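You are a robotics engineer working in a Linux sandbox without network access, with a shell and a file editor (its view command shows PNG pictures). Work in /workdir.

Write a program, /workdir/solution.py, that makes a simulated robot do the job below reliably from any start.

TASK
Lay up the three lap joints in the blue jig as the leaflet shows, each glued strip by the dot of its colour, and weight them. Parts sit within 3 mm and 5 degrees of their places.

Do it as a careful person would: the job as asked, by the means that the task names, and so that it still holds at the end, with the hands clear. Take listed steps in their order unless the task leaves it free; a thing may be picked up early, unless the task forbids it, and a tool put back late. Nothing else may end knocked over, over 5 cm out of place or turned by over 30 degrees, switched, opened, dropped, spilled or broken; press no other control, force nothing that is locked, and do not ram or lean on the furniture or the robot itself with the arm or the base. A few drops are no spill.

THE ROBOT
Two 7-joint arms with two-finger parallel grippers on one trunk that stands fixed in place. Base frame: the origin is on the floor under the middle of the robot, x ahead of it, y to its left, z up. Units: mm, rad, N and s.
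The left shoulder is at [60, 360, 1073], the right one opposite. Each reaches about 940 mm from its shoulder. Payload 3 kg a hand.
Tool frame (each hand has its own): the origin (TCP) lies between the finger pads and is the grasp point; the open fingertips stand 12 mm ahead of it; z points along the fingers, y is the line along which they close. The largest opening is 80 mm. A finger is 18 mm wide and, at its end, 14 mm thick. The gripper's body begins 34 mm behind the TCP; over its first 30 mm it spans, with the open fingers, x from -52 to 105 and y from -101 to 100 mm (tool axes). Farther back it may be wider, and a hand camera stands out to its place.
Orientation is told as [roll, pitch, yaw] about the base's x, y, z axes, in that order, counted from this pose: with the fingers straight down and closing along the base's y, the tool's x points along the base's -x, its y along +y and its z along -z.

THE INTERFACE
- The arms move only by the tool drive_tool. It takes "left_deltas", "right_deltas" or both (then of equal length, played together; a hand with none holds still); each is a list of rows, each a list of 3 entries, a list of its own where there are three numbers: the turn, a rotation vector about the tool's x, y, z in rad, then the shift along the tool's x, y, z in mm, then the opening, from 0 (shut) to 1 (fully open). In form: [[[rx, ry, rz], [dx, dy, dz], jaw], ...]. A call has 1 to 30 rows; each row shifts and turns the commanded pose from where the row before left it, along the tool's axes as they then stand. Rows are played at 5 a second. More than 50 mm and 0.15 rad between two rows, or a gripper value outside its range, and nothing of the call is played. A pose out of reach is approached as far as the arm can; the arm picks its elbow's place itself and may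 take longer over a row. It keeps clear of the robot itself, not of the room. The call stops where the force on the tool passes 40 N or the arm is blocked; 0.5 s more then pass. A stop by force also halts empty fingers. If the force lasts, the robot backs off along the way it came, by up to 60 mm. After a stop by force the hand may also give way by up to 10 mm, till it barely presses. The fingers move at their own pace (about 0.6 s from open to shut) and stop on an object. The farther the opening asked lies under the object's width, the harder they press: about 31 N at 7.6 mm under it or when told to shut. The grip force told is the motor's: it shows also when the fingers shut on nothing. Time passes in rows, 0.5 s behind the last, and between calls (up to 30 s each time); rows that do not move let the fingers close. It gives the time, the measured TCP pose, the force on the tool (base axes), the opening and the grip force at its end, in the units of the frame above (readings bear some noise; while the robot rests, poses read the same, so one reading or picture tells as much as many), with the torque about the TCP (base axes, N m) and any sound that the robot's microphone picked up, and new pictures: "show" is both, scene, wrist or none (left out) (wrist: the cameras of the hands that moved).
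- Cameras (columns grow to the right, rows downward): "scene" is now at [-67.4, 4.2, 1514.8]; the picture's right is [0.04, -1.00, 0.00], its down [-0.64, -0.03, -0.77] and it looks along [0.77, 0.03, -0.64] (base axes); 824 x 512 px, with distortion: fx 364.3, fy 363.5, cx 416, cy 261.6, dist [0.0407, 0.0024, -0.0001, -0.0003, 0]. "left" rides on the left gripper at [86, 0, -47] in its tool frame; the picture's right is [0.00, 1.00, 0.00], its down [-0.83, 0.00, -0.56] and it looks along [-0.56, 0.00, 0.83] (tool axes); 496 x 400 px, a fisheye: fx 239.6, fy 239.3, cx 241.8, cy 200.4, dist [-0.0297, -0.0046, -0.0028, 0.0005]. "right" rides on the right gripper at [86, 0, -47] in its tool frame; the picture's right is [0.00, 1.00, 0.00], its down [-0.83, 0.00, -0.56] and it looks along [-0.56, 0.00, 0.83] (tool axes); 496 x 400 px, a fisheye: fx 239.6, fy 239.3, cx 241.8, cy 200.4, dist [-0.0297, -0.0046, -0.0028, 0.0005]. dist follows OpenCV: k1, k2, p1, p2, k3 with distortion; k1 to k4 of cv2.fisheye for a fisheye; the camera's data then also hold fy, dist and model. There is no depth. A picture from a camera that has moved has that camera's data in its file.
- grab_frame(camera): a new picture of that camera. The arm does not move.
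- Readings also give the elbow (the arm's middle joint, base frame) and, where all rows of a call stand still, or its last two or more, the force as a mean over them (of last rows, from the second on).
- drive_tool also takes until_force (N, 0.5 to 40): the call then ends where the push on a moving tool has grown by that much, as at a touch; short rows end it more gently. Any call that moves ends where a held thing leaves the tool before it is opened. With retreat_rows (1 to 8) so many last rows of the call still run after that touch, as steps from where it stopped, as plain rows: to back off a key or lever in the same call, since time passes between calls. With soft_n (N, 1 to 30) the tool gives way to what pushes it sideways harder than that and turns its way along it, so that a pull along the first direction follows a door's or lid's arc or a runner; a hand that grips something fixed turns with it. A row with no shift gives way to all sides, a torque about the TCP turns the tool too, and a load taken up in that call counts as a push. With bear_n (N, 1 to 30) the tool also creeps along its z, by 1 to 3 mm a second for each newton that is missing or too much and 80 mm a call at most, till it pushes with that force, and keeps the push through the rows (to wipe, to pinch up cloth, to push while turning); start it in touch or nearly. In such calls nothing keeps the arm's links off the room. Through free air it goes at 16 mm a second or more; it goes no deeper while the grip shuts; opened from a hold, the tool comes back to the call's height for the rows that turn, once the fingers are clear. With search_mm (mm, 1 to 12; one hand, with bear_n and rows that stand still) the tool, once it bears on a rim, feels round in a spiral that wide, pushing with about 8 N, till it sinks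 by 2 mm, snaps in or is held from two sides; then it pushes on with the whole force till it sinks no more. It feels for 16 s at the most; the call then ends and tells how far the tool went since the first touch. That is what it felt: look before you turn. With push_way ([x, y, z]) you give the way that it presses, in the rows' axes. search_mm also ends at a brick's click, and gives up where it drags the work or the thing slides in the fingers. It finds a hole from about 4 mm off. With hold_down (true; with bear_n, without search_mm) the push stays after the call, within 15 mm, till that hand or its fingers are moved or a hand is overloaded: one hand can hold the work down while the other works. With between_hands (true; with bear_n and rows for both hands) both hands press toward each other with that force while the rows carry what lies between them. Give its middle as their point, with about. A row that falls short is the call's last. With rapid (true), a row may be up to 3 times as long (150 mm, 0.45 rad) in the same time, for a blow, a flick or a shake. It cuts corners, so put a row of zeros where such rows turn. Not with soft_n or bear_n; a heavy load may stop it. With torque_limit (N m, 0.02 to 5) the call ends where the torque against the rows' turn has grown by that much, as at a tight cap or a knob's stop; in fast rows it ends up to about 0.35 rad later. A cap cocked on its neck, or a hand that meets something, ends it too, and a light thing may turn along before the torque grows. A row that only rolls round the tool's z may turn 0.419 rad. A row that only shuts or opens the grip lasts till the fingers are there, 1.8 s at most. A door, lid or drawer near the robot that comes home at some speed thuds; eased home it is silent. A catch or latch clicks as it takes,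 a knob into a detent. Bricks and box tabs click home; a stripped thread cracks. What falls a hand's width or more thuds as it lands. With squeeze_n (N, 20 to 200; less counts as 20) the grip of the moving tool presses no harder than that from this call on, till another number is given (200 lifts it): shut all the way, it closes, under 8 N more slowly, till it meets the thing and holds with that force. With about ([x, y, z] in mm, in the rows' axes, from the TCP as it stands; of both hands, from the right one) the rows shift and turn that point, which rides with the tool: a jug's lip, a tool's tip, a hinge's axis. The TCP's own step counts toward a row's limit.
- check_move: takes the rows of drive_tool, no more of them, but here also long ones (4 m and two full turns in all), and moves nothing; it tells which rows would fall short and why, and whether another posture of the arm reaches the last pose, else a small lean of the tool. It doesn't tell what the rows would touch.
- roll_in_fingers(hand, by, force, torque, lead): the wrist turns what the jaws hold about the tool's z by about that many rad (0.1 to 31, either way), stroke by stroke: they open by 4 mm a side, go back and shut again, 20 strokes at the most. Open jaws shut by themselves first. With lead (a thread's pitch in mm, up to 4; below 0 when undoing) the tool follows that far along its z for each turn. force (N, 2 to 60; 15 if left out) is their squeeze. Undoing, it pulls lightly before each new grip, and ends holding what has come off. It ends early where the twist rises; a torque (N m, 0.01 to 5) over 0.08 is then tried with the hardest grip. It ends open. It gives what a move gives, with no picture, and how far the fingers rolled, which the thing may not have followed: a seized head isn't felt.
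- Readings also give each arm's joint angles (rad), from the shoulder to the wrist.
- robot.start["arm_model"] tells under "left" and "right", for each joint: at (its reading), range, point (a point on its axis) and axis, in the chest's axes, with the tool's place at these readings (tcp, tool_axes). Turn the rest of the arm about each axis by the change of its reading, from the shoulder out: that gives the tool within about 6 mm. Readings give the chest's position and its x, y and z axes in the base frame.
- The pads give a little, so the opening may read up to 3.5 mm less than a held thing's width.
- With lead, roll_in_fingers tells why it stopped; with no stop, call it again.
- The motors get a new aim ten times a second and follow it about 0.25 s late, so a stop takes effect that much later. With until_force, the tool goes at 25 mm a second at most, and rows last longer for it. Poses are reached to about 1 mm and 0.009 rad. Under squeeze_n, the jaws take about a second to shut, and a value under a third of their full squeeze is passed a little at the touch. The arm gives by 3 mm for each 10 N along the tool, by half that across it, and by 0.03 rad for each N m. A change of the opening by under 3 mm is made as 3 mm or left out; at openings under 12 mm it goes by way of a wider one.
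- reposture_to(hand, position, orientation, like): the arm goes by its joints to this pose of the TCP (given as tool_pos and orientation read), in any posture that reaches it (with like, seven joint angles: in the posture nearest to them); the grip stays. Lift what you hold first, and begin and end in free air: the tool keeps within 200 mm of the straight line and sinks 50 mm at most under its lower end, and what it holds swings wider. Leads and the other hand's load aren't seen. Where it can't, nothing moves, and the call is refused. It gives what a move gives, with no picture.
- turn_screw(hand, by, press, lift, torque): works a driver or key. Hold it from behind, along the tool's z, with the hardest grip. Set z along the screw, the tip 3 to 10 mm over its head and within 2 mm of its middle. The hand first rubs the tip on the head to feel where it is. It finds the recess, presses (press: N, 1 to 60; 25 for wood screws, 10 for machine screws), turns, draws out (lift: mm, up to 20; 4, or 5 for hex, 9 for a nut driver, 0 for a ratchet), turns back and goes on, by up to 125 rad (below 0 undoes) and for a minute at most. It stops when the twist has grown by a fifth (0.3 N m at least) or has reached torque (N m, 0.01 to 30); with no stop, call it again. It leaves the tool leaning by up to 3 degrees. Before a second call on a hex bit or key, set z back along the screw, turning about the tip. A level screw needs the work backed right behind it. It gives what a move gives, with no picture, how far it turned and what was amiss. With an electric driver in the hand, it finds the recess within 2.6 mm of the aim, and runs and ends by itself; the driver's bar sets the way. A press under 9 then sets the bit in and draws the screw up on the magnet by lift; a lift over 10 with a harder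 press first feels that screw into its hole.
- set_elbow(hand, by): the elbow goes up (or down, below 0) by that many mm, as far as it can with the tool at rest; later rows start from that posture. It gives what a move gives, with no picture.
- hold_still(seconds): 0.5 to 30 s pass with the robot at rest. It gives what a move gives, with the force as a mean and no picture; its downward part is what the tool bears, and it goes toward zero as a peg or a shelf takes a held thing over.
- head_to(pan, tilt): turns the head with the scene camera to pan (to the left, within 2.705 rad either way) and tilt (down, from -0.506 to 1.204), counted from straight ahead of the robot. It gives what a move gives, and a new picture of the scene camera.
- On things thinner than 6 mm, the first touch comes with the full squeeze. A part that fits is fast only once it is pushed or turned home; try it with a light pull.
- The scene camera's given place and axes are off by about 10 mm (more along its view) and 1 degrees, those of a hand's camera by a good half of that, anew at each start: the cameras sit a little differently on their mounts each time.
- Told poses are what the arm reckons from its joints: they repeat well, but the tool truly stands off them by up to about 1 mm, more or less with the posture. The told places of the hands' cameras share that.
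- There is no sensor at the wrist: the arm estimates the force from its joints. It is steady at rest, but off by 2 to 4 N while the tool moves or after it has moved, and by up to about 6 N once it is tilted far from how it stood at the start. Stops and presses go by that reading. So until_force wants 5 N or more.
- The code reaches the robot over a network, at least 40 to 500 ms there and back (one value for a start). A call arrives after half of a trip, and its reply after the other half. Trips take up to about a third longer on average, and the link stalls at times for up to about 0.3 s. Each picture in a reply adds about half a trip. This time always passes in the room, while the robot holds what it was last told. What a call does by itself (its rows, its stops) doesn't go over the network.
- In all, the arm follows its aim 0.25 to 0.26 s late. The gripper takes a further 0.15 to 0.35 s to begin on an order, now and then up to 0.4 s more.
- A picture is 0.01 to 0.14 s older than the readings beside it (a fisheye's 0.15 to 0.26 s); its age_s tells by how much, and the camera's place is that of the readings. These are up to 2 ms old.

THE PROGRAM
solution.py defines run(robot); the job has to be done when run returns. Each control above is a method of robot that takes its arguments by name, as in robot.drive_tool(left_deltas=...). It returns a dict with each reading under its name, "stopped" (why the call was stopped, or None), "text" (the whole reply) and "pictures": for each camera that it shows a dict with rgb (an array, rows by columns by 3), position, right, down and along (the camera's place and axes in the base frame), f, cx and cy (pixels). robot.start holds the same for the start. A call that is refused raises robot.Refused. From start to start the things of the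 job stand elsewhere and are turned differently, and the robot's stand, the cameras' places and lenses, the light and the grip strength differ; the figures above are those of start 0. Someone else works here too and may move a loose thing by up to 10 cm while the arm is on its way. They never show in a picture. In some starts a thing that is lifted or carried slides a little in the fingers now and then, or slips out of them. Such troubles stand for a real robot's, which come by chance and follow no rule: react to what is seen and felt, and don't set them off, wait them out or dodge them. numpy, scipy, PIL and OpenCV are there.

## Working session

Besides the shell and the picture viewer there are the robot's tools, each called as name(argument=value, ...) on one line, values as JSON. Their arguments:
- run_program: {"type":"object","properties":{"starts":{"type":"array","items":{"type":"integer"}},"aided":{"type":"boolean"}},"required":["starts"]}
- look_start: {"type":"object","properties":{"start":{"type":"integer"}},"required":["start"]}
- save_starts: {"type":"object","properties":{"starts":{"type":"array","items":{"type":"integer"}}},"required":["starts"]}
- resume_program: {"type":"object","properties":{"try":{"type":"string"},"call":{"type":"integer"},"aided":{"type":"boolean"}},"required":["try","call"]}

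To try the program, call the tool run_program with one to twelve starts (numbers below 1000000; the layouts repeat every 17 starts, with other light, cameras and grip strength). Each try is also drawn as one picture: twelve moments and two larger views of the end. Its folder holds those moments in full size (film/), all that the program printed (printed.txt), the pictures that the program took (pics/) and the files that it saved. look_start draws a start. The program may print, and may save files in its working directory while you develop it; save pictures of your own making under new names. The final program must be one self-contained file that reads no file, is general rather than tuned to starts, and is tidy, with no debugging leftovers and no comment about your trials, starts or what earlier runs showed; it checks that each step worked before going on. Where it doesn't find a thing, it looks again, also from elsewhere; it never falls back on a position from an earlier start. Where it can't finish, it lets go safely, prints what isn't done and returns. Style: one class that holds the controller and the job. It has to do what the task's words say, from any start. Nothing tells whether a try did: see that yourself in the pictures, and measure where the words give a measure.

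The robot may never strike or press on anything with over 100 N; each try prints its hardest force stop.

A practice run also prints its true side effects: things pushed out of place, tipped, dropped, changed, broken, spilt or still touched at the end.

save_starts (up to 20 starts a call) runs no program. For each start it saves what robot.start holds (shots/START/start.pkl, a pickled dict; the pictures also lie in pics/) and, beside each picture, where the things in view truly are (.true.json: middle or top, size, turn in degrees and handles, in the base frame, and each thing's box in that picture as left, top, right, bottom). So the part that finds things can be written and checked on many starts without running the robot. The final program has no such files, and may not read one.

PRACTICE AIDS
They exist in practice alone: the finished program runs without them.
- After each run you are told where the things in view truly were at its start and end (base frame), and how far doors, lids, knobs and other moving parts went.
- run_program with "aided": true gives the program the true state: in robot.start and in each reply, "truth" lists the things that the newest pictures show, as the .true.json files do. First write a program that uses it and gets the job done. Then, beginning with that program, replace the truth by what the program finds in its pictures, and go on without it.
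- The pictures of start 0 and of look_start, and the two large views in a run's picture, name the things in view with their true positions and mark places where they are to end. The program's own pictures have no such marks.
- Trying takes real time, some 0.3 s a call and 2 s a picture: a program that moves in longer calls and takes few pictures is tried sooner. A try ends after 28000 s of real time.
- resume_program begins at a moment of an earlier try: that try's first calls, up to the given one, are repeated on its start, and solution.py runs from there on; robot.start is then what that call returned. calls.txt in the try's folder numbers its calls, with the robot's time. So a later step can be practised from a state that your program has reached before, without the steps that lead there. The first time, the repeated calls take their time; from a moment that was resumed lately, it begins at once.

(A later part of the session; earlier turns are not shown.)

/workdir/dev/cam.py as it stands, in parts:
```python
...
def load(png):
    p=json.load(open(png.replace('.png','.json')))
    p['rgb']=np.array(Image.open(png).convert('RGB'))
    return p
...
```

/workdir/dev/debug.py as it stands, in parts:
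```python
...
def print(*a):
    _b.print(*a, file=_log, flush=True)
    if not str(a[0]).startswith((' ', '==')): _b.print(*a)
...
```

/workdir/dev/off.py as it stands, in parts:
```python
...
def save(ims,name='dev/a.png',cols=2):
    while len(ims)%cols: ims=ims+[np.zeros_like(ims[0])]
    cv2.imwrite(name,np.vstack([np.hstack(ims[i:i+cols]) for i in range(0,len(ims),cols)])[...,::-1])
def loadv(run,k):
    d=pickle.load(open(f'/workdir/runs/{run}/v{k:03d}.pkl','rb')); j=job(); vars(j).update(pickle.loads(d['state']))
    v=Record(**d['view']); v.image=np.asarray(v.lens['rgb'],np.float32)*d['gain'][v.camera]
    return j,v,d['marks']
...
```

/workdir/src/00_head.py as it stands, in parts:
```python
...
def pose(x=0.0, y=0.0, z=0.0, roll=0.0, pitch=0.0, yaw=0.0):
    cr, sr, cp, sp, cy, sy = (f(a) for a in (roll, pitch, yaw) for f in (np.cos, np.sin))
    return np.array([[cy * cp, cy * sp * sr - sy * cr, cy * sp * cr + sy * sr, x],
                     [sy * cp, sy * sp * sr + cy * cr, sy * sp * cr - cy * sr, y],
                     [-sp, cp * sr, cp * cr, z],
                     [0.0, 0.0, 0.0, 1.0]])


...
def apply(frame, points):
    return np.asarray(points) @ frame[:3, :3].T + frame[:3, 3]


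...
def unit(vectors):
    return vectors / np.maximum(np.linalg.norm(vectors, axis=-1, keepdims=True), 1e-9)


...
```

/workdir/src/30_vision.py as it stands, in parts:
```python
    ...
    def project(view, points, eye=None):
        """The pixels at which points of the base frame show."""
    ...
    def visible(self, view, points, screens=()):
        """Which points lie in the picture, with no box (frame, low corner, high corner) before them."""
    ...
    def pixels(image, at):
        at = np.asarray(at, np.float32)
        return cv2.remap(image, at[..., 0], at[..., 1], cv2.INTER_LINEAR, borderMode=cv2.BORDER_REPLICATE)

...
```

View /workdir/dev/a.png

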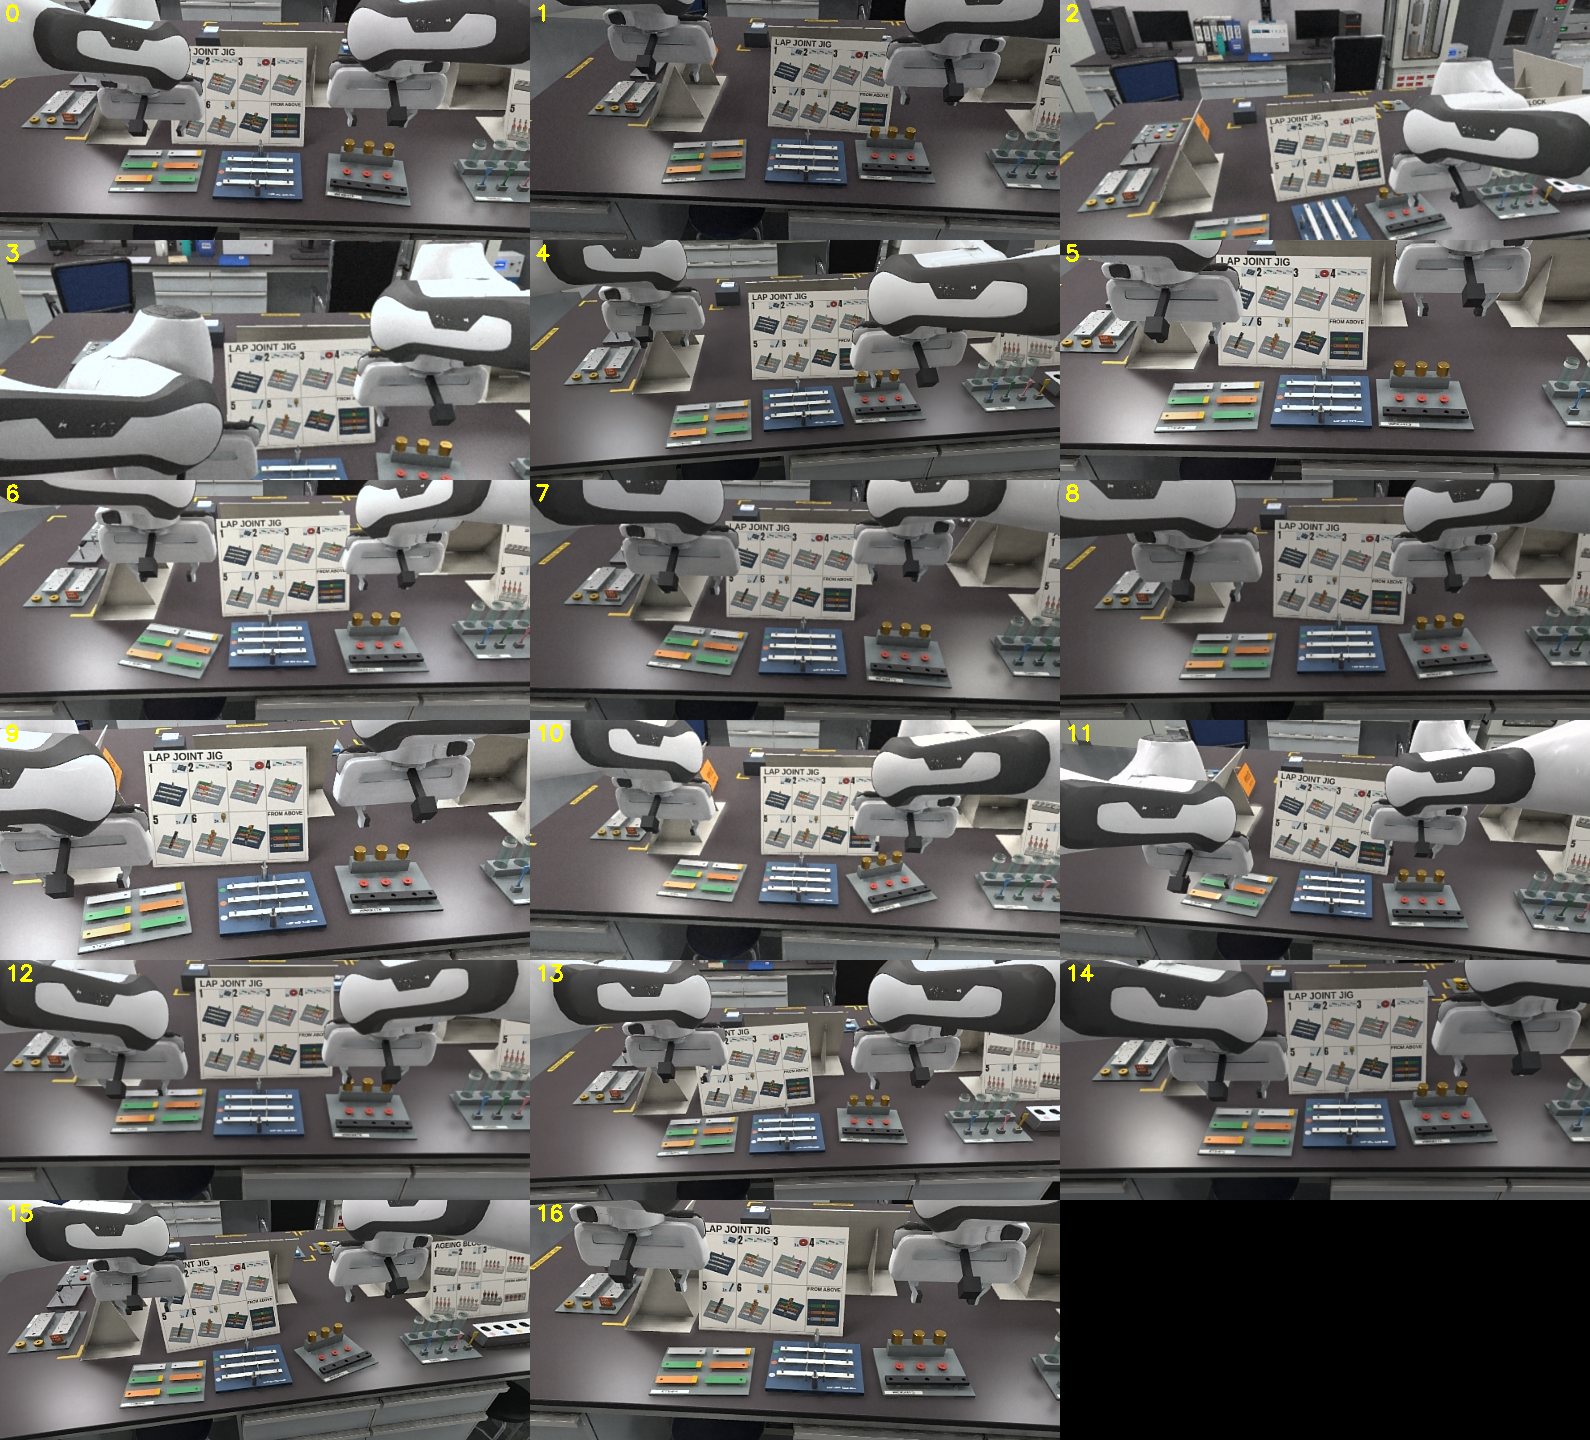

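```bash
cd /workdir && cat > dev/t14.py <<'E'
exec(open('/workdir/dev/off.py').read())
V=[loadv('013_start47',k) for k in (6,8,9,10,11,12,29,30,83,84)]
j=V[-1][0]
V=[v for _,v,_ in V]
for v in V: v.eye=v.told@j.mount[v.camera]
a=np.array([888,310,830.]); b=np.array([936,-70,830.]); u=unit(b-a); n=np.array([-u[1],u[0],0]); print(n)
def rect(v,lean,off=0):
    s,t=np.meshgrid(np.arange(-30,520,1.5),np.arange(330,-20,-1.5))
    w=n*np.sin(lean)+np.array([0,0,np.cos(lean)])
    P=a+off*n+s[...,None]*u+t[...,None]*w
    return j.pixels(v.image,j.project(v,P)),j.visible(v,P)
for off in (-6,-3,0,3,6):
  out=[]
  for lean in np.radians(np.arange(6,32,2)):
    R=[rect(V[k],lean,off) for k in (6,7)]
    m=R[0][1]&R[1][1]; m[:, :20]=0; m[:,260:]=0; m[-14:]=0
    out.append(np.corrcoef(R[0][0][m].ravel(),R[1][0][m].ravel())[0,1])
  print(off,np.array(out))
save([np.clip(r*s[...,None],0,255).astype(np.uint8) for r,s in (rect(v,np.radians(18)) for v in V)],cols=4)
E
python dev/t14.py
```

```text
[0.99 0.13 0.  ]
-6 [0.57 0.6  0.64 0.68 0.72 0.76 0.8  0.83 0.87 0.91 0.95 0.97 0.97]
-3 [0.58 0.62 0.66 0.7  0.74 0.78 0.82 0.85 0.89 0.93 0.95 0.96 0.93]
0 [0.62 0.66 0.7  0.74 0.78 0.81 0.85 0.88 0.92 0.94 0.95 0.94 0.9 ]
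3 [0.66 0.7  0.74 0.78 0.81 0.84 0.87 0.9  0.93 0.94 0.93 0.9  0.85]
6 [0.7  0.73 0.77 0.8  0.83 0.86 0.88 0.9  0.92 0.92 0.89 0.85 0.79]
```

View /workdir/dev/a.png

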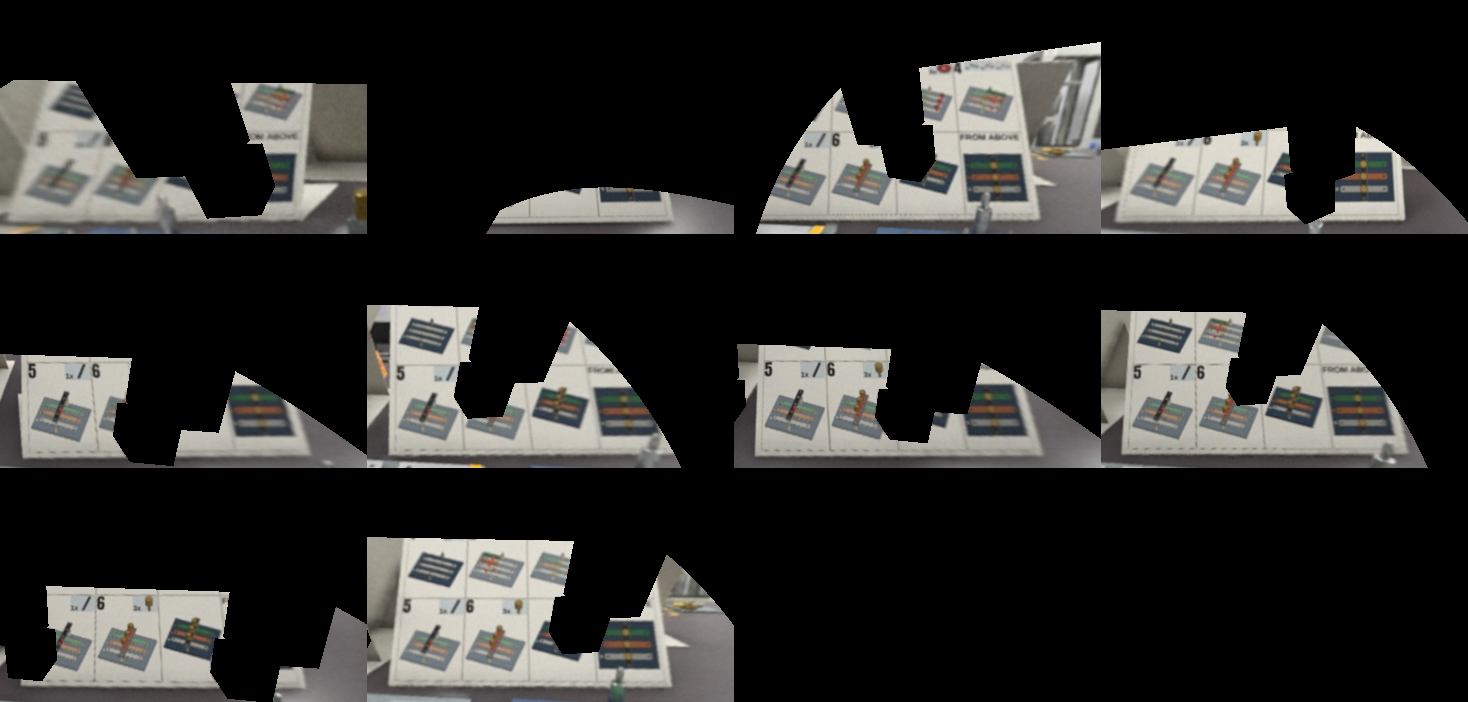

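```bash
cd /workdir && cat > dev/t15.py <<'E'
exec(open('/workdir/dev/off.py').read())
def rect(j,v,F,half=130,step=0.4):
    s,t=np.meshgrid(np.arange(-half,half,step),np.arange(-half,half,step))
    P=apply(F,np.stack([s,t,0*s],-1)); im=np.clip(j.pixels(v.image,j.project(v,P))*1.2,0,255).astype(np.uint8).copy()
    for x in range(-120,121,20):
        c=int((x+half)/step)
        for y in range(-120,121,20): cv2.circle(im,(c,int((y+half)/step)),1,(255,0,0),-1)
        cv2.putText(im,str(x),(c-10,12),0,.33,(255,255,0),1); cv2.putText(im,str(x),(0,c+4),0,.33,(255,255,0),1)
    return im
ims=[]
j,v,m=loadv('013_start47',83)
for z in (838,846): ims.append(rect(j,v,pose(769.1,290.3,z,yaw=np.radians(-88.3))))
j,v,m=loadv('013_start43',95)
for z in (838,846,876): ims.append(rect(j,v,pose(737,-397,z,yaw=np.radians(-93))))
j,v,m=loadv('013_start43',5)
ims.append(rect(j,v,pose(737,-397,838,yaw=np.radians(-93))))
save(ims,cols=3)
E
python dev/t15.py; python - <<'E'
import json
d=json.load(open('/workdir/shots/9/pics/000_scene.true.json'))
for t in d['things']:
    if t['name'] in('parts board','guide bar','plunger weight','glued copper strip'): print(t)
E
```

```text
{'name': 'plunger weight', 'centre': [806.0, -346.0, 873.0], 'size': [29.0, 29.0, 66.0], 'yaw': -93.0, 'tilt': 0, 'foot_top_z': [840.0, 906.0], 'box': [503, 226, 516, 241]}
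{'name': 'glued copper strip', 'centre': [648.0, 265.0, 847.0], 'size': [100.0, 25.0, 3.0], 'yaw': -83.0, 'tilt': 0, 'foot_top_z': [846.0, 849.0], 'box': [232, 302, 280, 319]}
{'name': 'plunger weight', 'centre': [803.0, -401.0, 873.0], 'size': [29.0, 29.0, 66.0], 'yaw': -93.0, 'tilt': 0, 'foot_top_z': [840.0, 906.0], 'box': [525, 224, 538, 241]}
{'name': 'plunger weight', 'centre': [800.0, -456.0, 873.0], 'size': [29.0, 29.0, 66.0], 'yaw': -93.0, 'tilt': 0, 'foot_top_z': [840.0, 906.0], 'box': [546, 224, 560, 240]}
{'name': 'guide bar', 'centre': [677.0, -394.0, 851.0], 'size': [200.0, 26.0, 10.0], 'yaw': -93.0, 'tilt': 0, 'foot_top_z': [846.0, 856.0], 'box': [500, 270, 588, 283]}
{'name': 'parts board', 'centre': [707.0, 212.0, 838.0], 'size': [240.0, 190.0, 16.0], 'yaw': -83.0, 'tilt': 0, 'foot_top_z': [830.0, 846.0], 'box': [227, 262, 342, 335]}
{'name': 'parts board', 'centre': [733.0, -397.0, 853.0], 'size': [220.0, 190.0, 46.0], 'yaw': -93.0, 'tilt': 0, 'foot_top_z': [830.0, 876.0], 'box': [485, 234, 593, 296]}
```

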